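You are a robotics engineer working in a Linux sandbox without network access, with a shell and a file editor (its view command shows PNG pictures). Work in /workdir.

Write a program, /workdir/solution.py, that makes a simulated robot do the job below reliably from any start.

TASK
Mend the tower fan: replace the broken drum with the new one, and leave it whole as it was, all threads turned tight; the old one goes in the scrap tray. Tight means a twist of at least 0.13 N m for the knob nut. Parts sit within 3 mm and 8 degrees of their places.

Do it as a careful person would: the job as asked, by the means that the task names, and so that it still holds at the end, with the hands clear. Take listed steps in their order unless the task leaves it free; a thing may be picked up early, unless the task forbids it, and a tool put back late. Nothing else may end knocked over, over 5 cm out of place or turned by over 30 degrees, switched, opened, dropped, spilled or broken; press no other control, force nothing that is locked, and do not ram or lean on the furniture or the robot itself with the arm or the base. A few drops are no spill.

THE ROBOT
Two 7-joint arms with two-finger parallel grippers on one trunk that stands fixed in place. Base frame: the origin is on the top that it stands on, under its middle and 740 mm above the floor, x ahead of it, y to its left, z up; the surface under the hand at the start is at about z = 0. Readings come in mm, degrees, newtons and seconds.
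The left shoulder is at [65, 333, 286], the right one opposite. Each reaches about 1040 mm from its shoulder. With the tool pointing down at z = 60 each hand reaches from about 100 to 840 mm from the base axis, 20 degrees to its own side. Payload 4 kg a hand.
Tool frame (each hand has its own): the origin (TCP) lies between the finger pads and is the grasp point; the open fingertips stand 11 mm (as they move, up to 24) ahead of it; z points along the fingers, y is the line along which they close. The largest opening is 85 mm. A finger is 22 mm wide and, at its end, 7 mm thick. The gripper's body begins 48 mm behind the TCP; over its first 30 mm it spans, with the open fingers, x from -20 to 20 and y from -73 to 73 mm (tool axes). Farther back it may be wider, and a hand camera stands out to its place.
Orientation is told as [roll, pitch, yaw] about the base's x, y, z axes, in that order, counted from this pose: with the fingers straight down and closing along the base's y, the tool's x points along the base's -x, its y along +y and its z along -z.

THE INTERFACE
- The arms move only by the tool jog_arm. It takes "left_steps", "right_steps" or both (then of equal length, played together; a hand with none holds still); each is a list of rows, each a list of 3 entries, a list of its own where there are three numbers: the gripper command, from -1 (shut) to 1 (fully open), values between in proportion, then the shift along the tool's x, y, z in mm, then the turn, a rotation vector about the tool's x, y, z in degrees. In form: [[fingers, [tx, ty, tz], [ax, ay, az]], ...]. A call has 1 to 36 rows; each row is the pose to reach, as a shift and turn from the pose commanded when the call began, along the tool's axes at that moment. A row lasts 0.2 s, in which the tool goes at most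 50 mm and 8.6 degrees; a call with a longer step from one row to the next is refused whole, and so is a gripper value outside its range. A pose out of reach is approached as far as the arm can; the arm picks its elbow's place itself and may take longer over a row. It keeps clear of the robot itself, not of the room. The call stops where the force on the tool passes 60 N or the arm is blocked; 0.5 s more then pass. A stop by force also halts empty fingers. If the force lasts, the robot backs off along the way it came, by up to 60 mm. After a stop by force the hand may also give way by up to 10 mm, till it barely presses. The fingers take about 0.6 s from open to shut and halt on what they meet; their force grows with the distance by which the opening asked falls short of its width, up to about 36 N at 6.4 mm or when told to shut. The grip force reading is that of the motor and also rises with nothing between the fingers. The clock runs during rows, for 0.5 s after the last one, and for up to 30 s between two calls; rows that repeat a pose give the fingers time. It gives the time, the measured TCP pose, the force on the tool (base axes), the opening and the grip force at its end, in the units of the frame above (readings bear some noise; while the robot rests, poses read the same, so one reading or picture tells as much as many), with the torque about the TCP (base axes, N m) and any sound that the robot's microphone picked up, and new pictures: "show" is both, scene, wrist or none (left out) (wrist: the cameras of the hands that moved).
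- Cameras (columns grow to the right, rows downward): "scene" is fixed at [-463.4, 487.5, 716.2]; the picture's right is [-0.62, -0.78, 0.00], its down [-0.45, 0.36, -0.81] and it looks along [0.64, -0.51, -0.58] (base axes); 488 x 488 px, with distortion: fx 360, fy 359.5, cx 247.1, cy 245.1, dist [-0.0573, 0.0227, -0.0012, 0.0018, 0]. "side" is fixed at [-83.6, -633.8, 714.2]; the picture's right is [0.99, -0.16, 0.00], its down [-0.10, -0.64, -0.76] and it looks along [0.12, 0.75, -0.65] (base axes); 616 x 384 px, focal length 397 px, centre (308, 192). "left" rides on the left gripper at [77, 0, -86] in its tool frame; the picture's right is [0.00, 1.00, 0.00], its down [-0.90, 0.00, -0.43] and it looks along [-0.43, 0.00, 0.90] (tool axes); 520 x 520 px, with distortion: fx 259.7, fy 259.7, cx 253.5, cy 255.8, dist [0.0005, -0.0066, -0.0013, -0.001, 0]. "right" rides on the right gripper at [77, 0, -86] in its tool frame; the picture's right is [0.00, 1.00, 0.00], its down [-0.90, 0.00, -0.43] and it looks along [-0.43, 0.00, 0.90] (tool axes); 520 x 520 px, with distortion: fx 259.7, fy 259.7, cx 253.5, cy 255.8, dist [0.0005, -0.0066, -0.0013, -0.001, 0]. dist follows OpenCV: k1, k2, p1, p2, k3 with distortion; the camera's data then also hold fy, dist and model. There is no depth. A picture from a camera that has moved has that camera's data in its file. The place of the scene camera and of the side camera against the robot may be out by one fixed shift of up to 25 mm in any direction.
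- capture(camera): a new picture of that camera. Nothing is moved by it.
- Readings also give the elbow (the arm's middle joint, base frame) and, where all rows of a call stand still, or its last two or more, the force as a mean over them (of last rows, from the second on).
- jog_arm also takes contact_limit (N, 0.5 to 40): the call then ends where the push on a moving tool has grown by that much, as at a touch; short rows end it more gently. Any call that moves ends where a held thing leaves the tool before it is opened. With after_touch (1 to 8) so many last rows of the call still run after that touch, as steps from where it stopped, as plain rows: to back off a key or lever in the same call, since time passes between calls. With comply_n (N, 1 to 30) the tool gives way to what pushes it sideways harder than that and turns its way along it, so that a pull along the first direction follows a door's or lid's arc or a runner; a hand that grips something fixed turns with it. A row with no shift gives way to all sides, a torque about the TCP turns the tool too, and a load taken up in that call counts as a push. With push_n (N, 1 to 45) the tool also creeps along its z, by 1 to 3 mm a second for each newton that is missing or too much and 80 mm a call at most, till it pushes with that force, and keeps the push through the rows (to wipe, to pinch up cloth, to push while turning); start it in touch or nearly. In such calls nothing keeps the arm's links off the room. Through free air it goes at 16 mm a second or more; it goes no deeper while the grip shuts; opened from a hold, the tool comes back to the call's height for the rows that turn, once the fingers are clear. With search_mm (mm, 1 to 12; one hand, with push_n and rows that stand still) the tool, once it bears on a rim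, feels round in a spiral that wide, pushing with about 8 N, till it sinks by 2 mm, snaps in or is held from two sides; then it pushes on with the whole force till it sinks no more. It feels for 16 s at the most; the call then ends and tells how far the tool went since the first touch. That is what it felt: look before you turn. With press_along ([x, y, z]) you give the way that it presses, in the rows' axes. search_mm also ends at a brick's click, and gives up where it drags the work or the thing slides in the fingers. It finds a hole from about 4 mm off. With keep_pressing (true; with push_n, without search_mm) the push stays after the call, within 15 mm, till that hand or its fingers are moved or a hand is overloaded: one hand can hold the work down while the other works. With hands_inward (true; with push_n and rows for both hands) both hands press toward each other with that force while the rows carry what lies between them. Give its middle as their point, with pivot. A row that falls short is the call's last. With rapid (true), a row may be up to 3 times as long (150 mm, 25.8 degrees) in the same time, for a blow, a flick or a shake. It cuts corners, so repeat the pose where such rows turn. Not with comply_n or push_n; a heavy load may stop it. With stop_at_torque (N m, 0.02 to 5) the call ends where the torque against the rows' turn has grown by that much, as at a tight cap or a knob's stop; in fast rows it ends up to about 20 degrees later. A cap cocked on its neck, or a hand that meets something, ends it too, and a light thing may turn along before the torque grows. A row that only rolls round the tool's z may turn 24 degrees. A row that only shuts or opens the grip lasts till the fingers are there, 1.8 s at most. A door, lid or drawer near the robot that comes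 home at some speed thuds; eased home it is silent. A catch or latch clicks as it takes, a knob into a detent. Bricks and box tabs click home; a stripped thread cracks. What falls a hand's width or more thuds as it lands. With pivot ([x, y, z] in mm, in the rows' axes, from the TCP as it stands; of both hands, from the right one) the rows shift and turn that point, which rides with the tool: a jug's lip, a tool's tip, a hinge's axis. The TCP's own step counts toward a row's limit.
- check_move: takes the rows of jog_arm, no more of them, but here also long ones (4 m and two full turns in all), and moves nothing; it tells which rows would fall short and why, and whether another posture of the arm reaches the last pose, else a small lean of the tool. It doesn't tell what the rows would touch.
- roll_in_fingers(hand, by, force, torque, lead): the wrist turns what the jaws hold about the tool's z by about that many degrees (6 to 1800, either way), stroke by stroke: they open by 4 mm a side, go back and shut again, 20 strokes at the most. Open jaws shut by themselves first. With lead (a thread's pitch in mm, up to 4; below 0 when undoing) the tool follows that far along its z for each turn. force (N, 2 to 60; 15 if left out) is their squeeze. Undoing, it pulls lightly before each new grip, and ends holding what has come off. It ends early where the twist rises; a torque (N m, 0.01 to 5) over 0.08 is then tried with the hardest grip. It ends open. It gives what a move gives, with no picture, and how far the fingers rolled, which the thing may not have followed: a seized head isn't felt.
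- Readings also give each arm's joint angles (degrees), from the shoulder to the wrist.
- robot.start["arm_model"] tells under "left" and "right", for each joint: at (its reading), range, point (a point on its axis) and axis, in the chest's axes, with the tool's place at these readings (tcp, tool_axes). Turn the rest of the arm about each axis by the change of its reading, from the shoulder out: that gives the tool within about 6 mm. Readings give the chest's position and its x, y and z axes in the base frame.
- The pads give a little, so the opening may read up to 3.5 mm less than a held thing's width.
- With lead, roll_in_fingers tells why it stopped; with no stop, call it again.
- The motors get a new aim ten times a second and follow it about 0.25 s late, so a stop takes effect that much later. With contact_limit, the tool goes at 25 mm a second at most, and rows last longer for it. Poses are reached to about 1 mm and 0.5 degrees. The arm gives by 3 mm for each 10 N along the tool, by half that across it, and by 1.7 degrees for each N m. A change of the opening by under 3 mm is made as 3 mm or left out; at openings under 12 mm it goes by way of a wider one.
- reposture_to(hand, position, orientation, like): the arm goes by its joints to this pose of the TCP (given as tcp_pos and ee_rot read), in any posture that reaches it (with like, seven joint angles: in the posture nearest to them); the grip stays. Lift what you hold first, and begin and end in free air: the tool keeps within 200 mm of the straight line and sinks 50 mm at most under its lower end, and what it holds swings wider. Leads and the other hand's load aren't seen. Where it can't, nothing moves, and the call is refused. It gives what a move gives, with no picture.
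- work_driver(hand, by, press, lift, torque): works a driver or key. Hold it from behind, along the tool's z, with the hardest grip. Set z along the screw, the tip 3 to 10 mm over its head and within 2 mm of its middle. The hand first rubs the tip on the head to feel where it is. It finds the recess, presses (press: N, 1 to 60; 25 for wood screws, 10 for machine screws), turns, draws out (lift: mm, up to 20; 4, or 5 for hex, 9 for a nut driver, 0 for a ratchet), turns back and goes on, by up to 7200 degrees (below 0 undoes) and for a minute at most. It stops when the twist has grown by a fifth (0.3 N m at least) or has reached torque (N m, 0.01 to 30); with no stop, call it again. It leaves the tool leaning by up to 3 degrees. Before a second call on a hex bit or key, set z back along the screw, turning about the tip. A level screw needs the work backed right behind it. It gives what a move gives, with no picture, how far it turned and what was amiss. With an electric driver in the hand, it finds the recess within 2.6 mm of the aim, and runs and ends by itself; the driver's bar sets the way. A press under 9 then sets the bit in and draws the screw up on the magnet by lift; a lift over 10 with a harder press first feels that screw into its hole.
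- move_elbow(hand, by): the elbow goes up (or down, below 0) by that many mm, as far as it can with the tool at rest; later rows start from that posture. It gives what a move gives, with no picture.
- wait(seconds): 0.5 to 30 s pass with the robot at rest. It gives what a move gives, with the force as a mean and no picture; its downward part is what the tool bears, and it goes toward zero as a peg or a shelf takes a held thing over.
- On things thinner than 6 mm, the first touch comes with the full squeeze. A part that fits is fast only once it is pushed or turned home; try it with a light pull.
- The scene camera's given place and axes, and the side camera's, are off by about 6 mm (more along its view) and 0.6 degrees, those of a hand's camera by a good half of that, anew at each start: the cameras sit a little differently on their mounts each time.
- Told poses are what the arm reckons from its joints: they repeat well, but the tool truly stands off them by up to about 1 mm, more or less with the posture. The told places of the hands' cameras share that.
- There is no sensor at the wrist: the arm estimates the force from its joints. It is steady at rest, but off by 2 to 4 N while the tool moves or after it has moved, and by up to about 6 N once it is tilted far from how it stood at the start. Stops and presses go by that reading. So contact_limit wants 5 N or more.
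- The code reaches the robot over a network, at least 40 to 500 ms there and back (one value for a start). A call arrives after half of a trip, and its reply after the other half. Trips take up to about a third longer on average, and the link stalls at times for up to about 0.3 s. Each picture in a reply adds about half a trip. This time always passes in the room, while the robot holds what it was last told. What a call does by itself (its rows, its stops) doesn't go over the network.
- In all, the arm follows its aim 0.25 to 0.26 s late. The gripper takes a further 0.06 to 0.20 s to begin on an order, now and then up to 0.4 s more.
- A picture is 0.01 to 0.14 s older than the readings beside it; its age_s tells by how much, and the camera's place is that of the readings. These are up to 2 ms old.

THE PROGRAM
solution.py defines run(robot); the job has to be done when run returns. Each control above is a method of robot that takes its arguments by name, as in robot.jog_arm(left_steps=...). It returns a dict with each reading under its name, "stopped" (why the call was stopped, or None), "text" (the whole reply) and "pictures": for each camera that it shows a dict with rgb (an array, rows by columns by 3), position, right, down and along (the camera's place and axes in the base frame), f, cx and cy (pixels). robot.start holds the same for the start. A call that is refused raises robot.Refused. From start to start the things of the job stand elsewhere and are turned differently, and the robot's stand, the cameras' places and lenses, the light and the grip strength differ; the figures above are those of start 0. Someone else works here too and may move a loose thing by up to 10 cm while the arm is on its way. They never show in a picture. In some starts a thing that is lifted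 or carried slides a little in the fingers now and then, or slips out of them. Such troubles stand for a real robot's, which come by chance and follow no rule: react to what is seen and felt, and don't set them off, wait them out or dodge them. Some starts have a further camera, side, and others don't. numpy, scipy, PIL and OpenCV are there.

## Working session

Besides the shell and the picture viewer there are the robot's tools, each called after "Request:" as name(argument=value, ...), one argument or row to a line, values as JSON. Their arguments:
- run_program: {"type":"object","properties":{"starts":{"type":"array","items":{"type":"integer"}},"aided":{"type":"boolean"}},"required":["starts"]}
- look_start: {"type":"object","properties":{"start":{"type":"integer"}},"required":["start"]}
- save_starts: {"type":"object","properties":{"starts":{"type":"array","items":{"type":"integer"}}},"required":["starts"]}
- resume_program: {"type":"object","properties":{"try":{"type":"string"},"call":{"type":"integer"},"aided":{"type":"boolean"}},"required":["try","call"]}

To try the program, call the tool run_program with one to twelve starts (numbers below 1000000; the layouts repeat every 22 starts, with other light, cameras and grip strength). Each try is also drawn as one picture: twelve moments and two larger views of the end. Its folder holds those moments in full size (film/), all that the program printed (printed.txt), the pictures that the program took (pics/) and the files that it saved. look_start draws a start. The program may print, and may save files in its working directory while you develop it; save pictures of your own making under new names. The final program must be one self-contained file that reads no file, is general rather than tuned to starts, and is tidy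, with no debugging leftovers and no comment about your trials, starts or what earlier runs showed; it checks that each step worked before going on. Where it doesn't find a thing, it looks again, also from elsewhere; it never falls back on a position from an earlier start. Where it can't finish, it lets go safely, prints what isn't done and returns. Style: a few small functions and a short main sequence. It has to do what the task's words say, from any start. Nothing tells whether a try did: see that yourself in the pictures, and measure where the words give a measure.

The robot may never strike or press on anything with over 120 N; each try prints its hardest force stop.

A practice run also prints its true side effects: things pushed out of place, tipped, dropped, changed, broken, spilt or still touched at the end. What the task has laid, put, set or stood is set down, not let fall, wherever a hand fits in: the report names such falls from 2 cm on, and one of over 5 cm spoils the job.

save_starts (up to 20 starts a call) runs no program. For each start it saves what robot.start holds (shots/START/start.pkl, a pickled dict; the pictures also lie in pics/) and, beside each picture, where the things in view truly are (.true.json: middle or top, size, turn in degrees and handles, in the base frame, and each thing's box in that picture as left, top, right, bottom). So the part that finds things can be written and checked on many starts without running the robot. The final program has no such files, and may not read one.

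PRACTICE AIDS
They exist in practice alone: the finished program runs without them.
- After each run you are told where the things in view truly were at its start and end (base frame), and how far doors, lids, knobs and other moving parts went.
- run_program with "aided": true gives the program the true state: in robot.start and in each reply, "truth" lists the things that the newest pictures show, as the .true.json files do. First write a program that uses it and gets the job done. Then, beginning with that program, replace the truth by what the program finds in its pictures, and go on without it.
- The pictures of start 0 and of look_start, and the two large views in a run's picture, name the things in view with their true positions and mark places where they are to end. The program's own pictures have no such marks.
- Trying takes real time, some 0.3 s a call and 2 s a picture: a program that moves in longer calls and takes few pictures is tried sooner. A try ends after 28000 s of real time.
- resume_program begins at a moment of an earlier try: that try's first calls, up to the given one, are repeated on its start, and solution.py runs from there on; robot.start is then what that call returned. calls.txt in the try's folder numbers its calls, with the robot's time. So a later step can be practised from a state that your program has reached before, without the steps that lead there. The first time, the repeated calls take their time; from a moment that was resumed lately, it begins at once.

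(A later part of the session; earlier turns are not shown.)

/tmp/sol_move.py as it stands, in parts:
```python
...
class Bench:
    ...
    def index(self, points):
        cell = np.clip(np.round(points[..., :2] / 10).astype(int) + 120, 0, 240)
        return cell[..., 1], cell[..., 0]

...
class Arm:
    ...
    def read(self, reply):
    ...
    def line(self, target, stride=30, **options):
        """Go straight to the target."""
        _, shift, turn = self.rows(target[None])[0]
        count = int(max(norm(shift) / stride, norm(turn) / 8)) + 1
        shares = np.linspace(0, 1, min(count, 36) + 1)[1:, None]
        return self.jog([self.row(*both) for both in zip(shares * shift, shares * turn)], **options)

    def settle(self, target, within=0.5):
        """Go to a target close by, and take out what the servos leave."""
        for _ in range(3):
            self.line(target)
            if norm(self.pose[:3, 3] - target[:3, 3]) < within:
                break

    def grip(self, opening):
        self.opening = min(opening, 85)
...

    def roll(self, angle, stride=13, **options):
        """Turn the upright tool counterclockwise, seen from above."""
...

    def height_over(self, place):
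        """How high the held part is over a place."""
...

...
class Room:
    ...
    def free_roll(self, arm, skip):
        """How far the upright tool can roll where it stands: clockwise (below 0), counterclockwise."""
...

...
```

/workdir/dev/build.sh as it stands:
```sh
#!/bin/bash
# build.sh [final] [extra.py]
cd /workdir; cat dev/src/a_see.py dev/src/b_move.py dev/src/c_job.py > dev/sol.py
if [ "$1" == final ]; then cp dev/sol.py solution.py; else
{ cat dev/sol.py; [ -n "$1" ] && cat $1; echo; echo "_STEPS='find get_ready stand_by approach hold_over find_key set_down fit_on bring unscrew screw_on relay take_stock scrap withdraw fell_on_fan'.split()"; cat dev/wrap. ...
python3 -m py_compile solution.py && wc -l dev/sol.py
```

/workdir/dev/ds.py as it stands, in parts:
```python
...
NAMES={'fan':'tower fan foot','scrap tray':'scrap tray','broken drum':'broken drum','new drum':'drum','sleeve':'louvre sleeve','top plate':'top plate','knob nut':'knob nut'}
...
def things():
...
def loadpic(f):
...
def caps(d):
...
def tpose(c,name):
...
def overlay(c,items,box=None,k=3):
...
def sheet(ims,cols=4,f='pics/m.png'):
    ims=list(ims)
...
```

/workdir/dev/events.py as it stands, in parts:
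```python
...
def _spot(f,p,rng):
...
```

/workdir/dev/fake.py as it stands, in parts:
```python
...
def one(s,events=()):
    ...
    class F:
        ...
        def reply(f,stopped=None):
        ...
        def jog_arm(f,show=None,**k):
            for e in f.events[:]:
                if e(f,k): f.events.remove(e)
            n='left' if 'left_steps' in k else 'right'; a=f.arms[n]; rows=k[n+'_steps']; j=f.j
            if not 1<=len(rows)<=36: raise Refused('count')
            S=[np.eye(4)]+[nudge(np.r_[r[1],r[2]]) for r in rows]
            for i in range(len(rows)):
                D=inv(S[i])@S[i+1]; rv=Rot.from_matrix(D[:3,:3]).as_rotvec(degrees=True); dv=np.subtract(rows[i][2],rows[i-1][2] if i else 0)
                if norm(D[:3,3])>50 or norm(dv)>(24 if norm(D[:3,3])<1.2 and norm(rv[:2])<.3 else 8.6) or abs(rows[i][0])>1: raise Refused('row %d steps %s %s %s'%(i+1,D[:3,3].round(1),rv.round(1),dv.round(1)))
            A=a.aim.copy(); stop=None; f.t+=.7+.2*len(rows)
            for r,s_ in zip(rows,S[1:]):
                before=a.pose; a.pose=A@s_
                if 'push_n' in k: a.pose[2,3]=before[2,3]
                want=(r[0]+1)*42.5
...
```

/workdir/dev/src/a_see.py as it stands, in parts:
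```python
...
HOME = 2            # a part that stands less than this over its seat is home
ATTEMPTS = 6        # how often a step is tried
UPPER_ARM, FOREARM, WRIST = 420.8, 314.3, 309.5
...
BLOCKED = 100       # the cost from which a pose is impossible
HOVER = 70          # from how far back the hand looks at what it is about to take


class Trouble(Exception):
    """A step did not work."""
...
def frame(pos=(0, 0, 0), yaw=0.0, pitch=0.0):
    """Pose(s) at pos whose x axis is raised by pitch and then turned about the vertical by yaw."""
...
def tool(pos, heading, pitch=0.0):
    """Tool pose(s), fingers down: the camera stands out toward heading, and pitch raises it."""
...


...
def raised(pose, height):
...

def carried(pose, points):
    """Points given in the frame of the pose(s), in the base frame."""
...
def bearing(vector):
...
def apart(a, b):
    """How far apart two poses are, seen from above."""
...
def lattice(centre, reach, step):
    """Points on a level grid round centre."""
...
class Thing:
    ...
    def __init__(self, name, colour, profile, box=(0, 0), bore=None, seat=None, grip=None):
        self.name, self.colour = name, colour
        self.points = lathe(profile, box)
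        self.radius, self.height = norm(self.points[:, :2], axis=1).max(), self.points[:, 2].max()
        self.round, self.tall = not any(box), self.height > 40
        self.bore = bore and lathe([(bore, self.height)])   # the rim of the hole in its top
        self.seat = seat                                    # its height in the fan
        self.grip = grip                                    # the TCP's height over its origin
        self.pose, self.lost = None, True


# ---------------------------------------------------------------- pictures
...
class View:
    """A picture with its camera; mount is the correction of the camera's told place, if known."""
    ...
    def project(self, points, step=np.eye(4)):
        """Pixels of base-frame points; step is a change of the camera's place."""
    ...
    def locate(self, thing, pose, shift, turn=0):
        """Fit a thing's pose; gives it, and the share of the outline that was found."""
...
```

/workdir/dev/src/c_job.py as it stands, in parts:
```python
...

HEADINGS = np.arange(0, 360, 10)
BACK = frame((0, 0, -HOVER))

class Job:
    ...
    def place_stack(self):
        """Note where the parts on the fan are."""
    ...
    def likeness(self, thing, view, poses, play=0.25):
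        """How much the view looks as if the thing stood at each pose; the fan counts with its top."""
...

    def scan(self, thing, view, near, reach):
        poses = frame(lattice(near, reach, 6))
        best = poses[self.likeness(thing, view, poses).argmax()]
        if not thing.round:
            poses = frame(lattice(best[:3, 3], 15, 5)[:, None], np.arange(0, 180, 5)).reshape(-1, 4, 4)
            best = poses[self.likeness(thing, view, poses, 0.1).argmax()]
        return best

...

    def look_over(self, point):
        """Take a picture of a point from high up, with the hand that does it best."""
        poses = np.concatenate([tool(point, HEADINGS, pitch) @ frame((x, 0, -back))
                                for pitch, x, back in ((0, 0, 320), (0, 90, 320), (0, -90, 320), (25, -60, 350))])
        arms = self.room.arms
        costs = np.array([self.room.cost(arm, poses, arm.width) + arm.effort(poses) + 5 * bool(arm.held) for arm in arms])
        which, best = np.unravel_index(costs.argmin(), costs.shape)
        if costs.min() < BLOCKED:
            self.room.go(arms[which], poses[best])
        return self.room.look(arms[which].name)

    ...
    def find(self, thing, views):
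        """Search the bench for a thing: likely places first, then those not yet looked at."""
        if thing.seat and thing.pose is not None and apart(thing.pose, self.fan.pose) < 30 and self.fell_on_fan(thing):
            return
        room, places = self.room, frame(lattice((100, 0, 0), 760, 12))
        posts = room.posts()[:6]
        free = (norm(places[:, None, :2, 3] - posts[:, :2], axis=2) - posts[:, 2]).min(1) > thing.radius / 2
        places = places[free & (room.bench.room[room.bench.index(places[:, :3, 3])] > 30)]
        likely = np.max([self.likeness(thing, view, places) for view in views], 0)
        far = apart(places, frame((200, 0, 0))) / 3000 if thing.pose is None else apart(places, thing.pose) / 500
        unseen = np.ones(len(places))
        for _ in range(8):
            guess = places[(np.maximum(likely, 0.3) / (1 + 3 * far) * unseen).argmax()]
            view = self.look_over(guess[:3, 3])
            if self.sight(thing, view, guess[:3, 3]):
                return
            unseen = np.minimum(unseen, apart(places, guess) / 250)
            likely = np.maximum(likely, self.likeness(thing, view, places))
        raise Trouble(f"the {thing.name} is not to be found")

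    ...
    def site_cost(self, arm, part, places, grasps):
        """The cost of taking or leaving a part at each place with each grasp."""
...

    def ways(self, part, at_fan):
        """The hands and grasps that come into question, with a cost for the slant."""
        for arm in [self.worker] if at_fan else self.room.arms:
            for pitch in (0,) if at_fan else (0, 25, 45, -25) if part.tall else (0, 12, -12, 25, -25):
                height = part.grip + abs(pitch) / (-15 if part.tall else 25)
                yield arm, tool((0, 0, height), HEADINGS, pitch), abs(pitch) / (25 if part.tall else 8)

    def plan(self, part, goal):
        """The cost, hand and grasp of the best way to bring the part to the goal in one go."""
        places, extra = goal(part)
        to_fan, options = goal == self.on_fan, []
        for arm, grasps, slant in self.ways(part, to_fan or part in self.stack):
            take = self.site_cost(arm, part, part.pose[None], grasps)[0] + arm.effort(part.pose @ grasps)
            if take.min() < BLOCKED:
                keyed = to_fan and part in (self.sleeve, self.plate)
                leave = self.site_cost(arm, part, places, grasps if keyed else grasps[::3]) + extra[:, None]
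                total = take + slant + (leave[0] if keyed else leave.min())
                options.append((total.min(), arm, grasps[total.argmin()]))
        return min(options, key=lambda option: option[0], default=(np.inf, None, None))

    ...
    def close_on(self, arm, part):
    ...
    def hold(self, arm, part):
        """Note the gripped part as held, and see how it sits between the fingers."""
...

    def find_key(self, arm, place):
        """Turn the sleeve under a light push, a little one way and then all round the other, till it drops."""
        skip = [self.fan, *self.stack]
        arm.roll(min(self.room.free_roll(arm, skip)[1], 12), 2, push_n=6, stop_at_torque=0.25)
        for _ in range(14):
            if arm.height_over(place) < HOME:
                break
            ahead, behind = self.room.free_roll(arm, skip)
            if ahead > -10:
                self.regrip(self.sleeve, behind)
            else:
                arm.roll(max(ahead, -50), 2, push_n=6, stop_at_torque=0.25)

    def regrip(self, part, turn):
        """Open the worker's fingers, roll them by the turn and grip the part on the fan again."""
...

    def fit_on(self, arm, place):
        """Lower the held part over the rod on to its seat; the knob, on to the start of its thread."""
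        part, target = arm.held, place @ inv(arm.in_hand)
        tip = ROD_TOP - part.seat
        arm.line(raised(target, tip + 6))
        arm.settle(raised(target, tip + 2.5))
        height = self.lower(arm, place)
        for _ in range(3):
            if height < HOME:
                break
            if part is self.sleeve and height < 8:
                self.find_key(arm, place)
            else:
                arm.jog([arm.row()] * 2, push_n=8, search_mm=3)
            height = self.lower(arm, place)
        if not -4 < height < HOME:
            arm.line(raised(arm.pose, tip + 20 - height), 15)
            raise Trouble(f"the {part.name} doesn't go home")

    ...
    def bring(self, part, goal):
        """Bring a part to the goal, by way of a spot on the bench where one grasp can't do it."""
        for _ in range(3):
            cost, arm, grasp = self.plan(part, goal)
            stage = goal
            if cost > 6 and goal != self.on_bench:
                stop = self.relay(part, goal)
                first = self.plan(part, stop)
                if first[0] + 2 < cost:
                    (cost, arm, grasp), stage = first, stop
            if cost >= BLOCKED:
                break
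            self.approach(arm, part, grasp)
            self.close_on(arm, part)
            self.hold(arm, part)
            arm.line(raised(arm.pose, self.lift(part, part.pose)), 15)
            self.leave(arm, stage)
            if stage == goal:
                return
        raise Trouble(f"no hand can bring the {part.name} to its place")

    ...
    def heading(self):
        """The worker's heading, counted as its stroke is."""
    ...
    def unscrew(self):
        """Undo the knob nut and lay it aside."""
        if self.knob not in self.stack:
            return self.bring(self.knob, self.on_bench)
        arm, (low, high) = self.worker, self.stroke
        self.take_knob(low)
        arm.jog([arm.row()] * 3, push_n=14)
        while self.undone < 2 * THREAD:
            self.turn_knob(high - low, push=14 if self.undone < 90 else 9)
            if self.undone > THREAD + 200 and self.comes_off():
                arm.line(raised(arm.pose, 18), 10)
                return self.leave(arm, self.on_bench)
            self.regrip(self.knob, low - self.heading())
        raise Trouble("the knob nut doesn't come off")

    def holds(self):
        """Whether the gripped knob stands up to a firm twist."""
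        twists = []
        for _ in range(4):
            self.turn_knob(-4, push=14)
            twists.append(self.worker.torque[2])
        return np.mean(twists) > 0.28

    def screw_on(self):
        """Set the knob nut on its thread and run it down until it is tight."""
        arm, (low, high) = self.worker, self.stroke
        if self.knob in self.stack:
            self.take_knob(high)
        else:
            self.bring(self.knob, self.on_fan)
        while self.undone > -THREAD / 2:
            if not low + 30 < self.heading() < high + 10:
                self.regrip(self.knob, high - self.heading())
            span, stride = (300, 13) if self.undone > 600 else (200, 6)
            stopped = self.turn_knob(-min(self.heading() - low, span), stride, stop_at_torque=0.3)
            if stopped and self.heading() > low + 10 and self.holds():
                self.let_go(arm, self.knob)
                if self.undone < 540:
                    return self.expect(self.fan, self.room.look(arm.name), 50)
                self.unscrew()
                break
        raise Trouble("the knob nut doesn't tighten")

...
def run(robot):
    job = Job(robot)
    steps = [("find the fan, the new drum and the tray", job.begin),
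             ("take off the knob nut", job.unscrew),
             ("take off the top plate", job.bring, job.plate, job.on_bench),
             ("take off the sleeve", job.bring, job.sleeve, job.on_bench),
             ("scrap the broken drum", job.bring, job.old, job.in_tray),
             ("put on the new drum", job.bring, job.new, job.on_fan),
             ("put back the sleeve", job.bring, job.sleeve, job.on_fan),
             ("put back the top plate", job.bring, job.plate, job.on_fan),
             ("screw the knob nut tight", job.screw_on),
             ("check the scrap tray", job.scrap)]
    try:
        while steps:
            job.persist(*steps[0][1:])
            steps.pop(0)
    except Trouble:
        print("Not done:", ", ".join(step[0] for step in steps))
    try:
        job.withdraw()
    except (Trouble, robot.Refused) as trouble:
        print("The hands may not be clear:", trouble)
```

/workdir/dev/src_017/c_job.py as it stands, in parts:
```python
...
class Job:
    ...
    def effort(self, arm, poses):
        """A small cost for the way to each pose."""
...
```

View /workdir/pics/m.png

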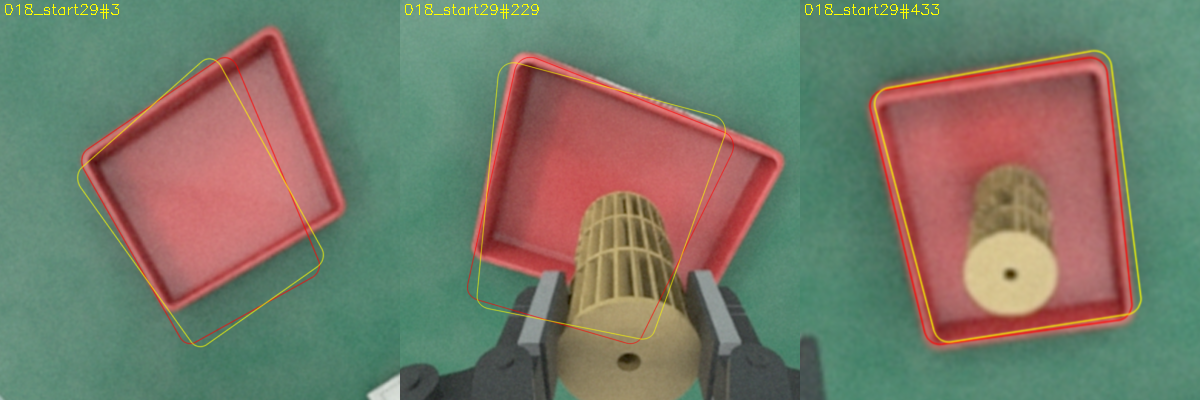

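```bash
cd /workdir; cp -r dev/src dev/src_018b; python3 - <<'E'
import re
def sub(f,a,b):
    s=open(f).read(); assert s.count(a)==1,(f,a,s.count(a)); open(f,'w').write(s.replace(a,b))
A='dev/src/a_see.py'; C='dev/src/c_job.py'
sub(A,'''HOVER = 70          # from how far back the hand looks at what it is about to take
''','''HOVER = 70          # from how far back the hand looks at what it is about to take
HEADINGS = np.arange(0, 360, 10)
''')
sub(C,'''HEADINGS = np.arange(0, 360, 10)
''','')
sub(A,'''        self.pose, self.lost = None, True

''','''        self.stances = [frame()] + [frame((self.height / 2, 0, self.radius), pitch=90)] * int(self.tall)
        self.pose, self.lost = None, True

    def lies(self):
        return self.pose[2, 2] < 0.5

    def grasps(self, pitch):
        """Tool poses all round the thing, in its own frame."""
        if self.lies():
            return tool((0, 0, 0.62 * self.height), HEADINGS, pitch) @ frame((0, 0, -12))
        return tool((0, 0, self.grip + abs(pitch) / (-15 if self.tall else 25)), HEADINGS, pitch)

    def put(self, pose):
        """Note a pose that was seen; of those that look alike, the one nearest to the last."""
        if self.pose is not None:
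            alike = pose @ frame(yaw=np.arange(0, 360, 1 if self.round else 180 if self.oblong else 90))
            if pose[2, 2] < 0.5:
                alike = pose @ np.array([frame(), tool((0, 0, self.height), 0)])
            pose = alike[norm((alike - self.pose) * (1, 1, 0, 1), axis=(1, 2)).argmin()]
        self.pose, self.lost = pose, False

''')
sub(A,'''        self.round, self.tall = not any(box), self.height > 40
''','''        self.round, self.oblong, self.tall = not any(box), box[0] != box[1], self.height > 40
''')
s=open(C).read()
a=s.index('    def scan(self'); b=s.index('    def look_over(self')
s=s[:a]+'''    def scan(self, thing, view, near, stance):
        """The pose round about a point at which the view looks most like the thing."""
        best, turns = frame((*near[:2], 0)), np.arange(-3, 3)
        if thing.round and stance[2, 2] > 0.5:
            turns = np.zeros(1)
        for reach, step, swing, play in ((140, 7, 30, 0.25), (15, 3, 6, 0.25 if thing.round else 0.1)):
            poses = best @ frame(lattice((0, 0, 0), reach, step)[:, None], swing * turns).reshape(-1, 4, 4)
            best = poses[self.likeness(thing, view, poses @ stance, play).argmax()]
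        return best @ stance

    def weigh(self, thing, view, guess):
        """Fit the thing from a guess; gives how well the view bears that out, and the pose."""
        pose, share = view.locate(thing, guess, (8, 8, 0), 0 if thing.round and guess[2, 2] > 0.5 else 6)
        return (share > 0.42) * share * self.likeness(thing, view, pose[None])[0], pose

    def sight(self, thing, view, near):
        """Seek a thing in a view, where it was and then round about; note its pose if it is there."""
        score, pose = (0, None) if thing.lost else self.weigh(thing, view, thing.pose)
        if score < SEEN:
            guesses = [self.scan(thing, view, near, stance) for stance in thing.stances]
            score, pose = max((self.weigh(thing, view, guess) for guess in guesses), key=lambda fitted: fitted[0])
        thing.lost = score < SEEN
        if not thing.lost:
            thing.put(pose)
            self.place_stack()
        return not thing.lost

    def expect(self, thing, view, within=18):
        """See that a thing is still where it was; a part on the fan, by way of the fan."""
        thing = self.fan if thing in self.stack else thing
        before = carried(thing.pose, thing.points)
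        seen = self.sight(thing, view, thing.pose[:3, 3])
        if not seen or norm(carried(thing.pose, thing.points) - before, axis=1).max() > within:
            raise Trouble(f"the {thing.name} isn't where it was")

'''+s[b:]
a=s.index('    def ways(self'); b=s.index('    def plan(self')
s=s[:a]+'''    def ways(self, part, at_fan):
        """The hands and grasps that come into question, with a cost for the slant."""
        pitches = (45, -45, 60, -60, 30, -30) if part.lies() else (0, 25, 45, -25) if part.tall else (0, 12, -12, 25, -25)
        for arm in [self.worker] if at_fan else self.room.arms:
            for pitch in (0,) if at_fan else pitches:
                yield arm, part.grasps(pitch), abs(pitch) / (25 if part.tall else 8)

'''+s[b:]
a=s.index('    def find_key(self'); b=s.index('    def fit_on(self')
s=s[:a]+'''    def regrip(self, arm, part, turn):
        """Open the fingers round a part on the fan, roll them by the turn and grip it again."""
        arm.line(raised(arm.pose, 1))
        arm.grip(2 * part.radius + 14)
        arm.roll(turn)
        arm.settle(tool(part.pose[:3, 3] + (0, 0, part.grip), bearing(arm.pose[:3, 1]) + 90), 1.2)
        self.close_on(arm, part)

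    def find_key(self, arm, place):
        """Turn the sleeve under a light push, a little one way and then all round the other, till it drops."""
        skip = [self.fan, self.sleeve, *self.stack]
        arm.roll(min(self.room.free_roll(arm, skip)[1], 12), 2, push_n=6, stop_at_torque=0.25)
        for _ in range(14):
            if arm.height_over(place) < HOME:
                break
            ahead, behind = self.room.free_roll(arm, skip)
            if ahead <= -10:
                arm.roll(max(ahead, -50), 2, push_n=6, stop_at_torque=0.25)
            else:
                self.sleeve.pose, arm.held = raised(place, arm.height_over(place)), None
                self.regrip(arm, self.sleeve, behind)
                self.hold(arm, self.sleeve)

'''+s[b:]
open(C,'w').write(s)
sub(C,"self.regrip(self.knob, low - self.heading())","self.regrip(arm, self.knob, low - self.heading())")
sub(C,"self.regrip(self.knob, high - self.heading())","self.regrip(arm, self.knob, high - self.heading())")
sub(C,'''            take = self.site_cost(arm, part, part.pose[None], grasps)[0] + arm.effort(part.pose @ grasps)
''','''            take = self.site_cost(arm, part, part.pose[None], grasps)[0] + arm.effort(part.pose @ grasps)
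            take += BLOCKED * (abs((part.pose @ grasps)[:, 2, 1]) > 0.05)       # the fingers close level
''')
sub(C,'''            cost, arm, grasp = self.plan(part, goal)
            stage = goal
            if cost > 6 and goal != self.on_bench:''','''            stage = self.on_bench if part.lies() else goal
            cost, arm, grasp = self.plan(part, stage)
            if cost > 6 and stage != self.on_bench:''')
sub(C,'''        for _ in range(3):
            stage''','''        for _ in range(4):
            stage''')
sub(C,'''("scrap the broken drum", job.bring, job.old, job.in_tray)''','''("scrap the broken drum", job.scrap)''')
sub(A,'''ATTEMPTS = 6 ''','''SEEN = 0.25         # the score from which a view counts as showing a thing
ATTEMPTS = 6 ''')
E
cat dev/t8.py; tail -12 /tmp/move.txt | cut -c1-150
```

```text
# positives / negatives of sight over recorded hand pictures
exec(open('/workdir/dev/ds.py').read())
import multiprocessing as mp; cv2.setNumThreads(1)
def one(d):
    j,T=things(); out=[]; rng=np.random.default_rng(0)
    for c in caps(d):
        if c['cam'] not in('left','right') or not c['truth']: continue
        v=View(loadpic(c['file']),c['mount'] if c['cal'] else None); C=v.camera
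        P={n:tpose(c,n) for n in T}; P={n:p for n,p in P.items() if p is not None and p is not False}
        if 'scrap tray' in P: P['scrap tray']=frame((*P['scrap tray'][:2,3],0),c['truth']['scrap tray']['yaw'])
        j.stack=[T[n] for n in('broken drum','new drum','sleeve','top plate','knob nut') if n in P and 'fan' in P and apart(P[n],P['fan'])<4 and abs(P[n][2,3]-T[n].seat)<8]
        for n,t in T.items():
            if n in P and P[n][2,3]<6 and n!=c['held'] and any(n==a for a,b in c['sights']) and (abs(v.project(P[n][:3,3])-255)<230).all():
                p,sh=v.locate(t,frame((*rng.normal(0,2,2),0))@P[n],(8,8,0),0 if t.round else 6)
                out.append(('pos',n,d,c['n'],c['cal'],float(C[2,3]),sh,float(j.likeness(t,v,p[None])[0]),float(apart(p,P[n]))))
            if rng.random()<.25:
                near=C[:3,3]+C[:3,2]*C[2,3]/-C[2,2]+np.r_[rng.normal(0,80,2),0]; near[2]=0
                p,sh=v.locate(t,j.scan(t,v,near,140),(8,8,0),0 if t.round else 6)
                if n not in P or (apart(p,P[n])>20 and P[n][2,3]<6): out.append(('neg',n,d,c['n'],c['cal'],float(C[2,3]),sh,float(j.likeness(t,v,p[None])[0]),p[:2,3].round().tolist()))
    return out
with mp.Pool(2) as Pl: R=sum(Pl.map(one,sorted(sum([glob.glob('runs/%s_start*'%r) for r in sys.argv[1:]],[]))),[])
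pickle.dump(R,open('/tmp/t8.pkl','wb'))
for n in NAMES:
    p=[r for r in R if r[:2]==('pos',n)]; q=[r for r in R if r[:2]==('neg',n)]; f=lambda r:'%s#%d:%.2f/%.2f'%(r[2][6:].replace('_start',':'),r[3],r[6],r[7])
    print(n,len(p),'share',np.percentile([r[6] for r in p],[0,5,50]),'like',np.percentile([r[7] for r in p],[0,5,50]),'err cal',np.percentile([r[8] for r in p if r[4]],[50,95,100]))
    print('   worst pos',*[f(r) for r in sorted(p,key=lambda r:r[6]*r[7])[:5]]); print('   best neg',len(q),*[f(r) for r in sorted(q,key=lambda r:-r[6]*r[7])[:5]])
46 OK t442 cpu44 lifts 9 {'hit': (10, '#206'), 'fall': (25, '#231')} MOVED plate [238.   0.] | Trouble: the top plate isn't between the fingers | Trou
47 OK t479 cpu61 lifts 10 {'leaflet': (-3, '#160'), 'fall': (25, '#166'), 'play': (24, '#250')} MOVED knob [ 220. -410.] | Trouble: the knob nut isn't
48 OK t431 cpu54 lifts 9 {} MOVED fan [ 157. -145.] | Trouble: the knob nut isn't between the fingers | Trouble: the fan isn't where it was | 
49 OK t465 cpu57 lifts 9 {'fall': (25, '#202')} MOVED new [152.  87.] | Trouble: the new drum isn't between the fingers | Trouble: the new drum isn't 
50 OK t446 cpu55 lifts 8 {'edge': (-39, '#0'), 'play': (15, '#2'), 'hit': (24, '#181')} MOVED sleeve [ 321. -187.] | Trouble: the sleeve isn't between
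51 FAIL t186 cpu61 lifts 0 {} not to be found | Trouble: the scrap tray is not to be found | Trouble: the scrap tray is not to be found | Trouble: the
52 OK t551 cpu47 lifts 8 {'play': (24, '#292')} MOVED knob [145.   1.] | Trouble: the knob nut isn't between the fingers | Trouble: the knob nut isn't
53 OK t404 cpu44 lifts 8 {} MOVED fan [228.  61.] | Trouble: the knob nut isn't between the fingers | Trouble: the fan isn't where it was | 
54 OK t446 cpu57 lifts 9 {'fall': (25, '#162')} MOVED new [ 239. -307.] | Trouble: the new drum isn't between the fingers | Trouble: the new drum isn'
55 OK t469 cpu54 lifts 9 {'leaflet': (14, '#149'), 'hit': (19, '#199')} MOVED sleeve [ 361. -223.] | Trouble: the sleeve isn't between the fingers | T
56 OK t487 cpu52 lifts 9 {'play': (24, '#174'), 'hit': (16, '#238')} MOVED plate [69. 84.] | Trouble: the top plate isn't between the fingers | Troubl
57 OK t462 cpu50 lifts 9 {'fall': (25, '#183'), 'hit': (24, '#246')} MOVED knob [ 247. -188.] | Trouble: the knob nut isn't between the fingers | Trou
```

```bash
cd /workdir; sed -i 's/            if self.sight(thing, view, guess\[:3, 3\]):/            if self.sight(thing, view, guess[:3, 3]):/' dev/src/c_job.py; cat dev/src/a_see.py dev/src/b_move.py dev/src/c_job.py > dev/sol.py; cat > dev/t8.py <<'E'
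# sight from the lost state over recorded hand pictures: misses, wrong poses, ghosts
exec(open('/workdir/dev/ds.py').read())
import multiprocessing as mp; cv2.setNumThreads(1)
def one(d):
    j,T=things(); out=[]; rng=np.random.default_rng(0)
    for c in caps(d):
        if c['cam'] not in('left','right') or not c['truth']: continue
        v=View(loadpic(c['file']),c['mount'] if c['cal'] else None); C=v.camera
        P={n:tpose(c,n) for n in T}; P={n:p for n,p in P.items() if p is not None and p is not False}
        if 'scrap tray' in P: P['scrap tray']=frame((*P['scrap tray'][:2,3],0),c['truth']['scrap tray']['yaw'])
        j.stack=[T[n] for n in('broken drum','new drum','sleeve','top plate','knob nut') if n in P and 'fan' in P and apart(P[n],P['fan'])<4 and abs(P[n][2,3]-T[n].seat)<8]
        for n,t in T.items():
            def best(near):
                r=[j.weigh(t,v,j.scan(t,v,near,s)) for s in t.stances]; return [float(x[0]) for x in r],max(r,key=lambda x:x[0])[1]
            if n in P and P[n][2,3]<6 and abs(c['truth'][NAMES[n]]['tilt'])<10 and any(n==a for a,b in c['sights']) and (abs(v.project(P[n][:3,3])-255)<230).all():
                sc,p=best(P[n][:3,3]+np.r_[rng.uniform(-70,70,2),0]); t.pose=P[n]; t.put(p)
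                out.append(('pos',n,d,c['n'],c['cal'],sc,float(norm(carried(t.pose,t.points)-carried(P[n],t.points),axis=1).max())))
            if rng.random()<.12:
                near=C[:3,3]+C[:3,2]*C[2,3]/-C[2,2]+np.r_[rng.normal(0,80,2),0]; near[2]=0
                sc,p=best(near); mid=carried(p,t.points).mean(0)
                if n not in P or (norm(mid[:2]-P[n][:2,3])>90 and P[n][2,3]<6): out.append(('neg',n,d,c['n'],c['cal'],sc,mid[:2].round().tolist()))
    return out
with mp.Pool(2) as Pl: R=sum(Pl.map(one,sorted(sum([glob.glob('runs/%s_start*'%r) for r in sys.argv[1:]],[]))),[])
pickle.dump(R,open('/tmp/t8.pkl','wb'))
for n in NAMES:
    p=[r for r in R if r[:2]==('pos',n)]; q=[r for r in R if r[:2]==('neg',n)]; f=lambda r:'%s#%d:%s'%(r[2][6:].replace('_start',':'),r[3],'/'.join('%.2f'%x for x in r[5]))
    print(n,len(p),'score',np.percentile([r[5][0] for r in p],[0,5,50]),'err cal',np.percentile([r[6] for r in p if r[4] and max(r[5])>SEEN],[50,95,100]))
    print('   missed',*[f(r) for r in p if max(r[5])<SEEN][:8]); print('   wrong',*[f(r)+' e%.0f'%r[6] for r in p if max(r[5])>SEEN and r[6]>12][:8]); print('   best neg',len(q),*[f(r) for r in sorted(q,key=lambda r:-max(r[5]))[:4]])
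E
sleep 200; tail -8 /tmp/move.txt | cut -c1-150; export MALLOC_MMAP_THRESHOLD_=2000000000 MALLOC_TRIM_THRESHOLD_=2000000000 OPENBLAS_NUM_THREADS=1; time python3 dev/t8.py 018
```

```text
58 OK t444 cpu49 lifts 9 {'edge': (-29, '#6'), 'fall': (25, '#217')} MOVED fan [184. -93.] | Trouble: the knob nut isn't between the fingers | Trouble
59 OK t435 cpu49 lifts 9 {'play': (20, '#0'), 'fall': (25, '#228')} MOVED new [132. 162.] | Trouble: the new drum isn't between the fingers | Trouble:
60 OK t406 cpu44 lifts 8 {'play': (21, '#0'), 'hit': (7, '#166')} MOVED sleeve [231. 337.] | Trouble: the sleeve isn't between the fingers | Trouble: 
61 OK t454 cpu50 lifts 9 {'play': (11, '#0'), 'leaflet': (10, '#221')} MOVED plate [290. -14.] | Trouble: the top plate isn't between the fingers | Tr
62 OK t511 cpu50 lifts 9 {} MOVED knob [184.  71.] | Trouble: the knob nut isn't between the fingers | Trouble: the knob nut isn't where it was | 
63 OK t486 cpu48 lifts 8 {} MOVED fan [130. 202.] | Trouble: the knob nut isn't between the fingers | Trouble: the fan isn't where it was | 
64 OK t564 cpu52 lifts 9 {} MOVED new [172.   9.] | Trouble: the new drum isn't between the fingers | Trouble: the new drum isn't where it was | 
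65 OK t532 cpu46 lifts 9 {'fall': (25, '#208')} MOVED sleeve [218.  -4.] | Trouble: the sleeve isn't between the fingers | Trouble: the sleeve isn't w
fan 212 score [0.   0.   0.55] err cal [1.22 2.18 3.76]
   missed 18:24#27:0.00 18:24#187:0.00 18:24#206:0.00 18:31#201:0.00 18:34#258:0.00 18:35#29:0.00 18:36#205:0.00 18:36#213:0.00
   wrong
   best neg 40 18:23#21:0.00 18:23#85:0.00 18:23#130:0.00 18:23#148:0.00
scrap tray 75 score [0.  0.  0.7] err cal [2.23 6.89 7.29]
   missed 18:26#215:0.00 18:26#274:0.00 18:27#24:0.00 18:29#229:0.00 18:35#162:0.00 18:36#184:0.00 18:40#498:0.22 18:40#501:0.23
   wrong 18:26#248:0.56 e12 18:27#21:0.33 e23 18:40#495:0.60 e12
   best neg 92 18:23#21:0.00 18:23#33:0.00 18:23#87:0.00 18:23#124:0.00
broken drum 49 score [0.5  0.54 0.85] err cal [0.83 5.85 5.97]
   missed
   wrong
   best neg 42 18:27#406:0.00/0.22 18:23#21:0.00/0.00 18:23#232:0.00/0.00 18:23#239:0.00/0.00
new drum 28 score [0.37 0.5  0.84] err cal [0.67 1.45 1.57]
   missed
   wrong
   best neg 37 18:40#171:0.00/0.15 18:29#42:0.00/0.12 18:23#24:0.00/0.00 18:23#124:0.00/0.00
sleeve 57 score [0.37 0.42 0.57] err cal [0.79 1.56 1.84]
   missed
   wrong
   best neg 26 18:23#158:0.00/0.00 18:23#181:0.00/0.00 18:23#195:0.00/0.00 18:24#158:0.00/0.00
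top plate 25 score [0.29 0.4  0.72] err cal [0.64 1.34 4.05]
   missed
   wrong
   best neg 23 18:43#413:0.10 18:24#116:0.00 18:26#198:0.00 18:26#222:0.00
knob nut 21 score [0.5  0.52 0.72] err cal [1.09 1.96 2.22]
   missed
   wrong
   best neg 36 18:23#195:0.00 18:23#248:0.00 18:26#175:0.00 18:26#221:0.00
real	2m44.722s
user	5m10.520s
sys	0m2.356s
```

```bash
cd /workdir; cat > dev/t10.py <<'E'
exec(open('/workdir/dev/ds.py').read())
j,T=things(); ims=[]
for s,n,name in eval(sys.argv[1]):
    c=[c for c in caps(glob.glob('runs/%s_start%d'%(sys.argv[2],s))[0]) if c['n']==n][0]; t=T[name]
    P={k:tpose(c,k) for k in T}; P={k:p for k,p in P.items() if p is not None and p is not False}
    if 'scrap tray' in P: P['scrap tray']=frame((*P['scrap tray'][:2,3],0),c['truth']['scrap tray']['yaw'])
    j.stack=[T[k] for k in('broken drum','new drum','sleeve','top plate','knob nut') if k in P and 'fan' in P and apart(P[k],P['fan'])<4 and abs(P[k][2,3]-T[k].seat)<8]
    v=View(loadpic(c['file']),c['mount'] if c['cal'] else None)
    st=j.scan(t,v,P[name][:3,3]+(31,-42,0),t.stances[0]); pose,share=v.locate(t,st,(8,8,0),6*(not t.round)); p2,s2=v.locate(t,P[name],(8,8,0),6*(not t.round))
    print(s,n,'scan',st[:2,3]-P[name][:2,3],round(bearing((inv(P[name])@st)[:3,0])),share,j.likeness(t,v,pose[None]),'from truth',s2,j.likeness(t,v,p2[None]))
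    ims.append(overlay(c,[(t,P[name]),(t,st),(t,pose)]))
sheet(ims,4)
E
python3 dev/t10.py "[(24,27,'fan'),(24,187,'fan'),(35,29,'fan'),(36,205,'fan'),(27,24,'scrap tray'),(27,21,'scrap tray'),(26,215,'scrap tray'),(40,498,'scrap tray')]" 018
```

```text
24 27 scan [0.1 1.1] -75 0.7333333333333333 [0.71] from truth 0.7333333333333333 [0.71]
24 187 scan [-1.8  1.2] -88 0.825 [0.81] from truth 0.825 [0.81]
35 29 scan [0. 0.] 10 0.7 [0.76] from truth 0.7 [0.76]
36 205 scan [-11.   2.] 155 0.19166666666666668 [0.81] from truth 0.8166666666666667 [0.74]
27 24 scan [-9.  9.] 92 0.3333333333333333 [0.44] from truth 0.375 [0.31]
27 21 scan [4.79 6.11] 176 0.6916666666666667 [0.55] from truth 0.6916666666666667 [0.56]
26 215 scan [-26.  -7.] -35 0.1 [0.25] from truth 0.625 [0.56]
40 498 scan [ 0. 19.] 93 0.425 [0.52] from truth 0.6166666666666667 [0.81]
```

View /workdir/pics/m.png

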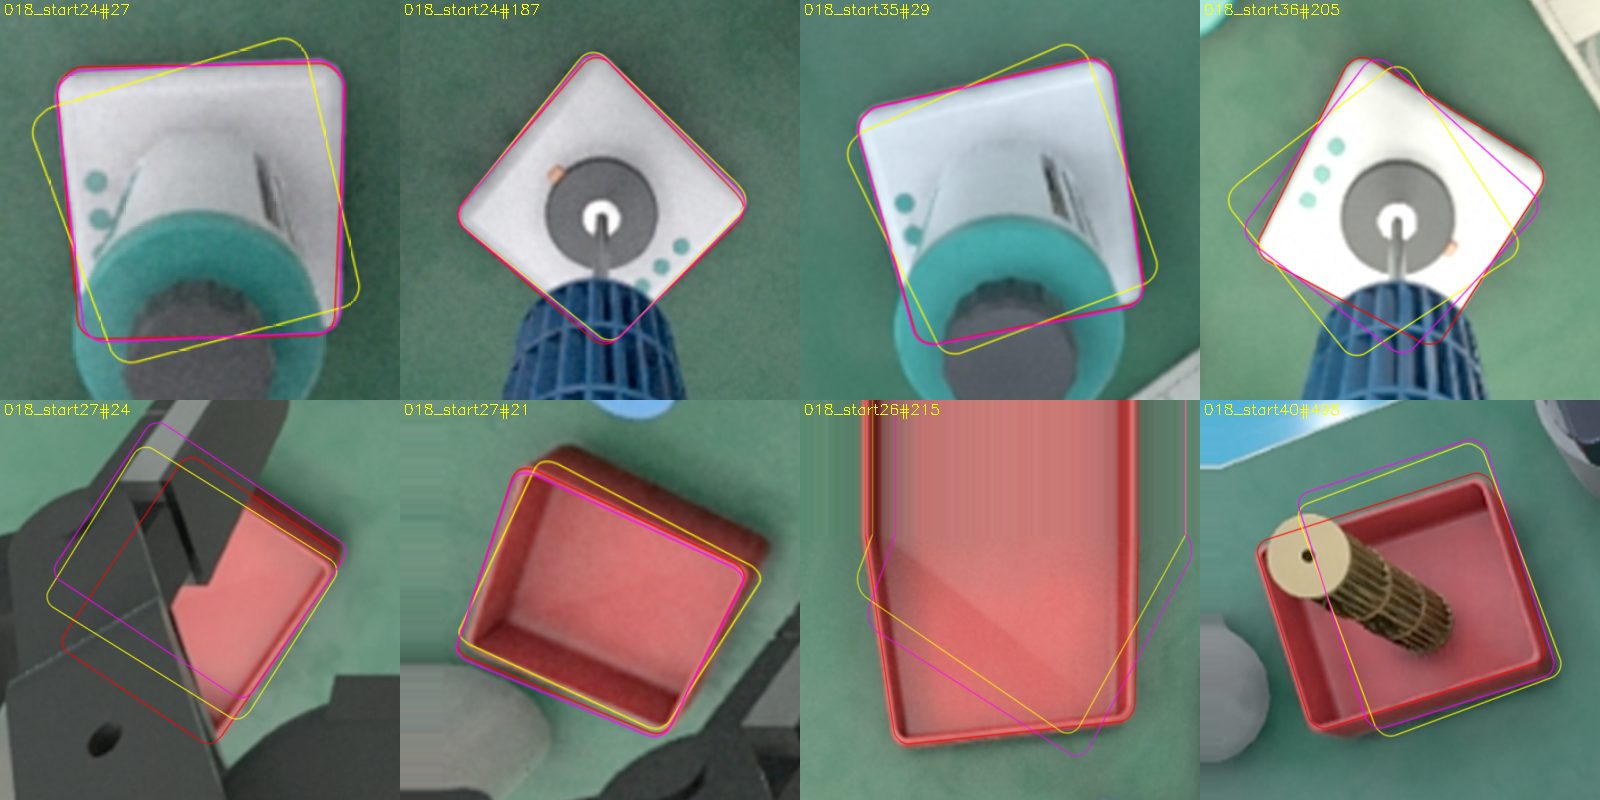

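```bash
cd /workdir; python3 - <<'E'
C='dev/src/c_job.py'; s=open(C).read()
a=s.index('    def scan(self'); b=s.index('    def weigh(self')
s=s[:a]+'''    def scan(self, thing, view, near, stance):
        """The pose round about a point at which the view looks most like the thing."""
        span = 1 if thing.round and stance[2, 2] > 0.5 else 180
        for reach, step, turn, play in ((140, 7, 30, 0.25), (28, 4, 6, 0.25 if thing.round else 0.1)):
            poses = frame(lattice((*near[:2], 0), reach, step)[:, None], np.arange(0, span, turn)).reshape(-1, 4, 4)
            best = poses[self.likeness(thing, view, poses @ stance, play).argmax()]
            near = best[:3, 3]
        return best @ stance

'''+s[b:]
open(C,'w').write(s)
E
dev/build.sh; export MALLOC_MMAP_THRESHOLD_=2000000000 MALLOC_TRIM_THRESHOLD_=2000000000 OPENBLAS_NUM_THREADS=1; time python3 dev/t8.py 018
```

```text
1160 dev/sol.py
fan 212 score [0.   0.43 0.55] err cal [1.21 2.2  3.77]
   missed 18:31#283:0.00 18:34#258:0.00 18:36#128:0.00 18:36#232:0.00 18:40#171:0.00 18:40#291:0.00
   wrong
   best neg 40 18:23#21:0.00 18:23#85:0.00 18:23#130:0.00 18:23#148:0.00
scrap tray 75 score [0.   0.31 0.72] err cal [2.22 5.17 7.1 ]
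   missed 18:27#24:0.00 18:27#409:0.00 18:32#165:0.00
   wrong 18:26#248:0.58 e12 18:27#21:0.33 e23 18:40#495:0.59 e13 18:40#498:0.45 e14
   best neg 92 18:23#3:0.00 18:23#21:0.00 18:23#33:0.00 18:23#87:0.00
broken drum 49 score [0.5  0.54 0.86] err cal [0.83 5.85 5.97]
   missed
   wrong
   best neg 43 18:27#406:0.00/0.19 18:23#21:0.00/0.00 18:23#232:0.00/0.00 18:23#239:0.00/0.00
new drum 28 score [0.37 0.5  0.84] err cal [0.67 1.4  1.42]
   missed
   wrong
   best neg 36 18:23#124:0.00/0.00 18:23#142:0.00/0.00 18:23#144:0.00/0.00 18:23#164:0.00/0.00
sleeve 57 score [0.37 0.42 0.57] err cal [0.79 1.56 1.84]
   missed
   wrong
   best neg 26 18:26#293:0.00/0.25 18:23#158:0.00/0.00 18:23#181:0.00/0.00 18:23#195:0.00/0.00
top plate 25 score [0.29 0.39 0.72] err cal [0.65 1.34 4.06]
   missed
   wrong
   best neg 23 18:24#116:0.00 18:26#198:0.00 18:26#222:0.00 18:26#235:0.00
knob nut 21 score [0.5  0.53 0.72] err cal [1.06 1.96 2.15]
   missed
   wrong
   best neg 36 18:23#195:0.00 18:23#248:0.00 18:26#175:0.00 18:26#221:0.00
real	3m4.433s
user	5m48.704s
sys	0m2.240s
```

```bash
cd /workdir; cat >> dev/events.py <<'E'
def slip(s):
    rng=np.random.default_rng(s); name=['new','sleeve','old','plate','sleeve','knob','new'][(s//22+s)%7]; st={'n':int(rng.integers(0,5))+(3*(s%2) if name=='sleeve' else 0)}
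    def e(f,k):
        j=f.j; p=getattr(j,name); a=f.arms['left' if 'left_steps' in k else 'right']
        if a.got is p and p not in f.stack and np.hypot(*(p.pose[:2,3]-j.fan.pose[:2,3]))>10:
            st['n']-=1
            if st['n']<0:
                a.got=a.held=None; a.width=0; p.pose[2,3]=0; d=_spot(f,p,rng); y=rng.uniform(0,360) if p.tall else 0; c,s_=np.cos(np.radians(y)),np.sin(np.radians(y))
                if p.tall:
                    M=np.eye(4); M[:2,:2]=[[c,-s_],[s_,c]]; M[:3,3]=p.pose[:3,3]+d; p.pose=M@p.stances[1]
                    if (p.pose[:2,2]@d[:2])<0: M[:2,:2]*=-1; p.pose=M@p.stances[1]
                else: p.pose[:3,3]+=d
                print('DROPPED',name,p.pose[:2,3].round()); f.dropped=True; return True
    return [e]
E
python3 - <<'E'
f='/workdir/dev/fake.py'; s=open(f).read()
s=s.replace("""            n='left' if 'left_steps' in k else 'right'; a=f.arms[n]; rows=k[n+'_steps']; j=f.j
""","""            n='left' if 'left_steps' in k else 'right'; a=f.arms[n]; rows=k[n+'_steps']; j=f.j
            if getattr(f,'dropped',0): f.dropped=0; a.aim=a.pose.copy(); return f.reply('the held thing left the tool')
""")
open(f,'w').write(s)
E
EV=slip timeout 570 dev/fk $(seq 0 17) 2>&1 | cut -c1-330
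```

```text
0 OK t426 cpu55 lifts 9 {'play': (12, '#0'), 'fall': (25, '#84')} 
1 OK t427 cpu60 lifts 9 {'play': (20, '#0'), 'fall': (25, '#106')} 
2 OK t459 cpu64 lifts 11 {'fall': (25, '#257')} DROPPED old [86. 10.] | Trouble: the broken drum has slipped out of the fingers | 
3 OK t471 cpu61 lifts 10 {'leaflet': (10, '#158'), 'play': (25, '#146'), 'fall': (25, '#245')} DROPPED plate [ 110. -122.] | Trouble: the top plate has slipped out of the fingers | 
4 FAIL t265 cpu46 lifts 7 {}  the sleeve has slipped out of the fingers | Trouble: no hand can bring the sleeve to its place | Trouble: no hand can bring the sleeve to its place | Trouble: no hand can bring the sleeve to its place | Trouble: no hand can bring the sleeve to its place | Trouble: no hand can bring the sleeve to its
5 OK t466 cpu61 lifts 10 {} DROPPED knob [100.  84.] | Trouble: the knob nut has slipped out of the fingers | 
6 OK t428 cpu51 lifts 8 {'edge': (-39, '#0'), 'play': (15, '#2')} 
7 OK t509 cpu55 lifts 9 {'fall': (25, '#265')} 
8 FAIL t308 cpu40 lifts 6 {'edge': (21, '#15')}  the sleeve has slipped out of the fingers | Trouble: no hand can bring the sleeve to its place | Trouble: no hand can bring the sleeve to its place | Trouble: no hand can bring the sleeve to its place | Trouble: no hand can bring the sleeve to its place | Trouble: no hand can brin
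9 OK t393 cpu44 lifts 8 {} DROPPED old [-36. 199.] | Trouble: the broken drum isn't where it was | 
10 OK t460 cpu65 lifts 11 {'fall': (25, '#162')} DROPPED plate [ 73. -89.] | Trouble: the top plate has slipped out of the fingers | 
11 OK t520 cpu70 lifts 11 {'leaflet': (7, '#238')} DROPPED sleeve [ 351. -219.] | Trouble: the sleeve has slipped out of the fingers | 
12 OK t497 cpu59 lifts 10 {'play': (24, '#174')} DROPPED knob [224.  83.] | Trouble: the knob nut has slipped out of the fingers | 
13 OK t432 cpu52 lifts 9 {'fall': (25, '#162')} 
14 FAIL t250 cpu41 lifts 6 {'edge': (-29, '#6'), 'fall': (25, '#124')} the fingers | Trouble: no hand can bring the new drum to its place | Trouble: no hand can bring the new drum to its place | Trouble: no hand can bring the new drum to its place | Trouble: no hand can bring the new drum to its place | Trouble: no hand can brin
15 OK t425 cpu48 lifts 9 {'play': (20, '#0')} 
16 OK t400 cpu44 lifts 8 {'play': (21, '#0')} DROPPED old [ 250. -116.] | Trouble: the broken drum isn't where it was | 
17 OK t454 cpu49 lifts 10 {'play': (11, '#0'), 'leaflet': (21, '#225')} DROPPED plate [315. -36.] | Trouble: the top plate has slipped out of the fingers | 
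```

```bash
cd /workdir; sed -i 's/pitches = (45, -45, 60, -60, 30, -30) if part.lies()/pitches = (45, -45, 60, -60, 75, 90) if part.lies()/' dev/src/c_job.py; dev/build.sh; EV=slip timeout 570 dev/fk 4 8 14 26 2>&1 | cut -c1-330; for s in 4 8 14; do grep -E "plan|TROUBLE|sight" fake/$s/log.txt | grep -A4 slipped | cut -c1-160; done
```

```text
1160 dev/sol.py
4 OK t545 cpu66 lifts 12 {'leaflet': (-55, '#214'), 'play': (24, '#262'), 'fall': (25, '#289')} DROPPED sleeve [ 48. -80.] | Trouble: the sleeve has slipped out of the fingers | 
8 OK t660 cpu67 lifts 12 {'edge': (21, '#15'), 'hit': (6, '#264'), 'play': (21, '#325'), 'fall': (23, '#324')} DROPPED sleeve [196.  46.] | Trouble: the sleeve has slipped out of the fingers | 
14 FAIL t250 cpu37 lifts 6 {'edge': (-29, '#6'), 'fall': (25, '#124')} the fingers | Trouble: no hand can bring the new drum to its place | Trouble: no hand can bring the new drum to its place | Trouble: no hand can bring the new drum to its place | Trouble: no hand can bring the new drum to its place | Trouble: no hand can brin
26 OK t440 cpu46 lifts 9 {'fall': (25, '#200')} 
 260.4 #194 ! TROUBLE in bring the sleeve has slipped out of the fingers
 264.7 #203 = sight sleeve True [49.4, -80.3, 29.0] y29.2 t90.0  cpu 0.4
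 264.7 #203 = plan sleeve cost 46.4 left [12.0, -0.0, 65.7] y180.0 t90.0 cpu 0.4
 267.0 #206 = sight sleeve True [48.8, -80.1, 29.0] y29.1 t90.0  cpu 0.1
 284.2 #221 = sight sleeve True [425.8, -422.5, 0.0] y70.0 t0.0  cpu 0.1
 304.2 #246 ! TROUBLE in bring the sleeve has slipped out of the fingers
 308.5 #255 = sight sleeve True [195.0, 47.0, 29.0] y104.2 t90.0  cpu 0.5
 308.5 #255 = plan sleeve cost 21.7 right [12.0, -0.0, 65.7] y180.0 t90.0 cpu 0.5
 317.7 #260 = sight sleeve True [195.6, 46.9, 29.0] y103.9 t90.0  cpu 0.2
 338.8 #277 = sight sleeve True [51.4, 573.3, 0.0] y-50.0 t0.0  cpu 0.1
 245.1 #181 ! TROUBLE in bring the new drum has slipped out of the fingers
 249.8 #190 = sight new drum True [160.6, -306.9, 20.8] y129.8 t90.0  cpu 0.4
 249.8 #190 = plan new drum cost inf None None cpu 0.1
 249.8 #190 ! TROUBLE in bring no hand can bring the new drum to its place
 249.8 #190 = plan new drum cost inf None None cpu 0.1
```

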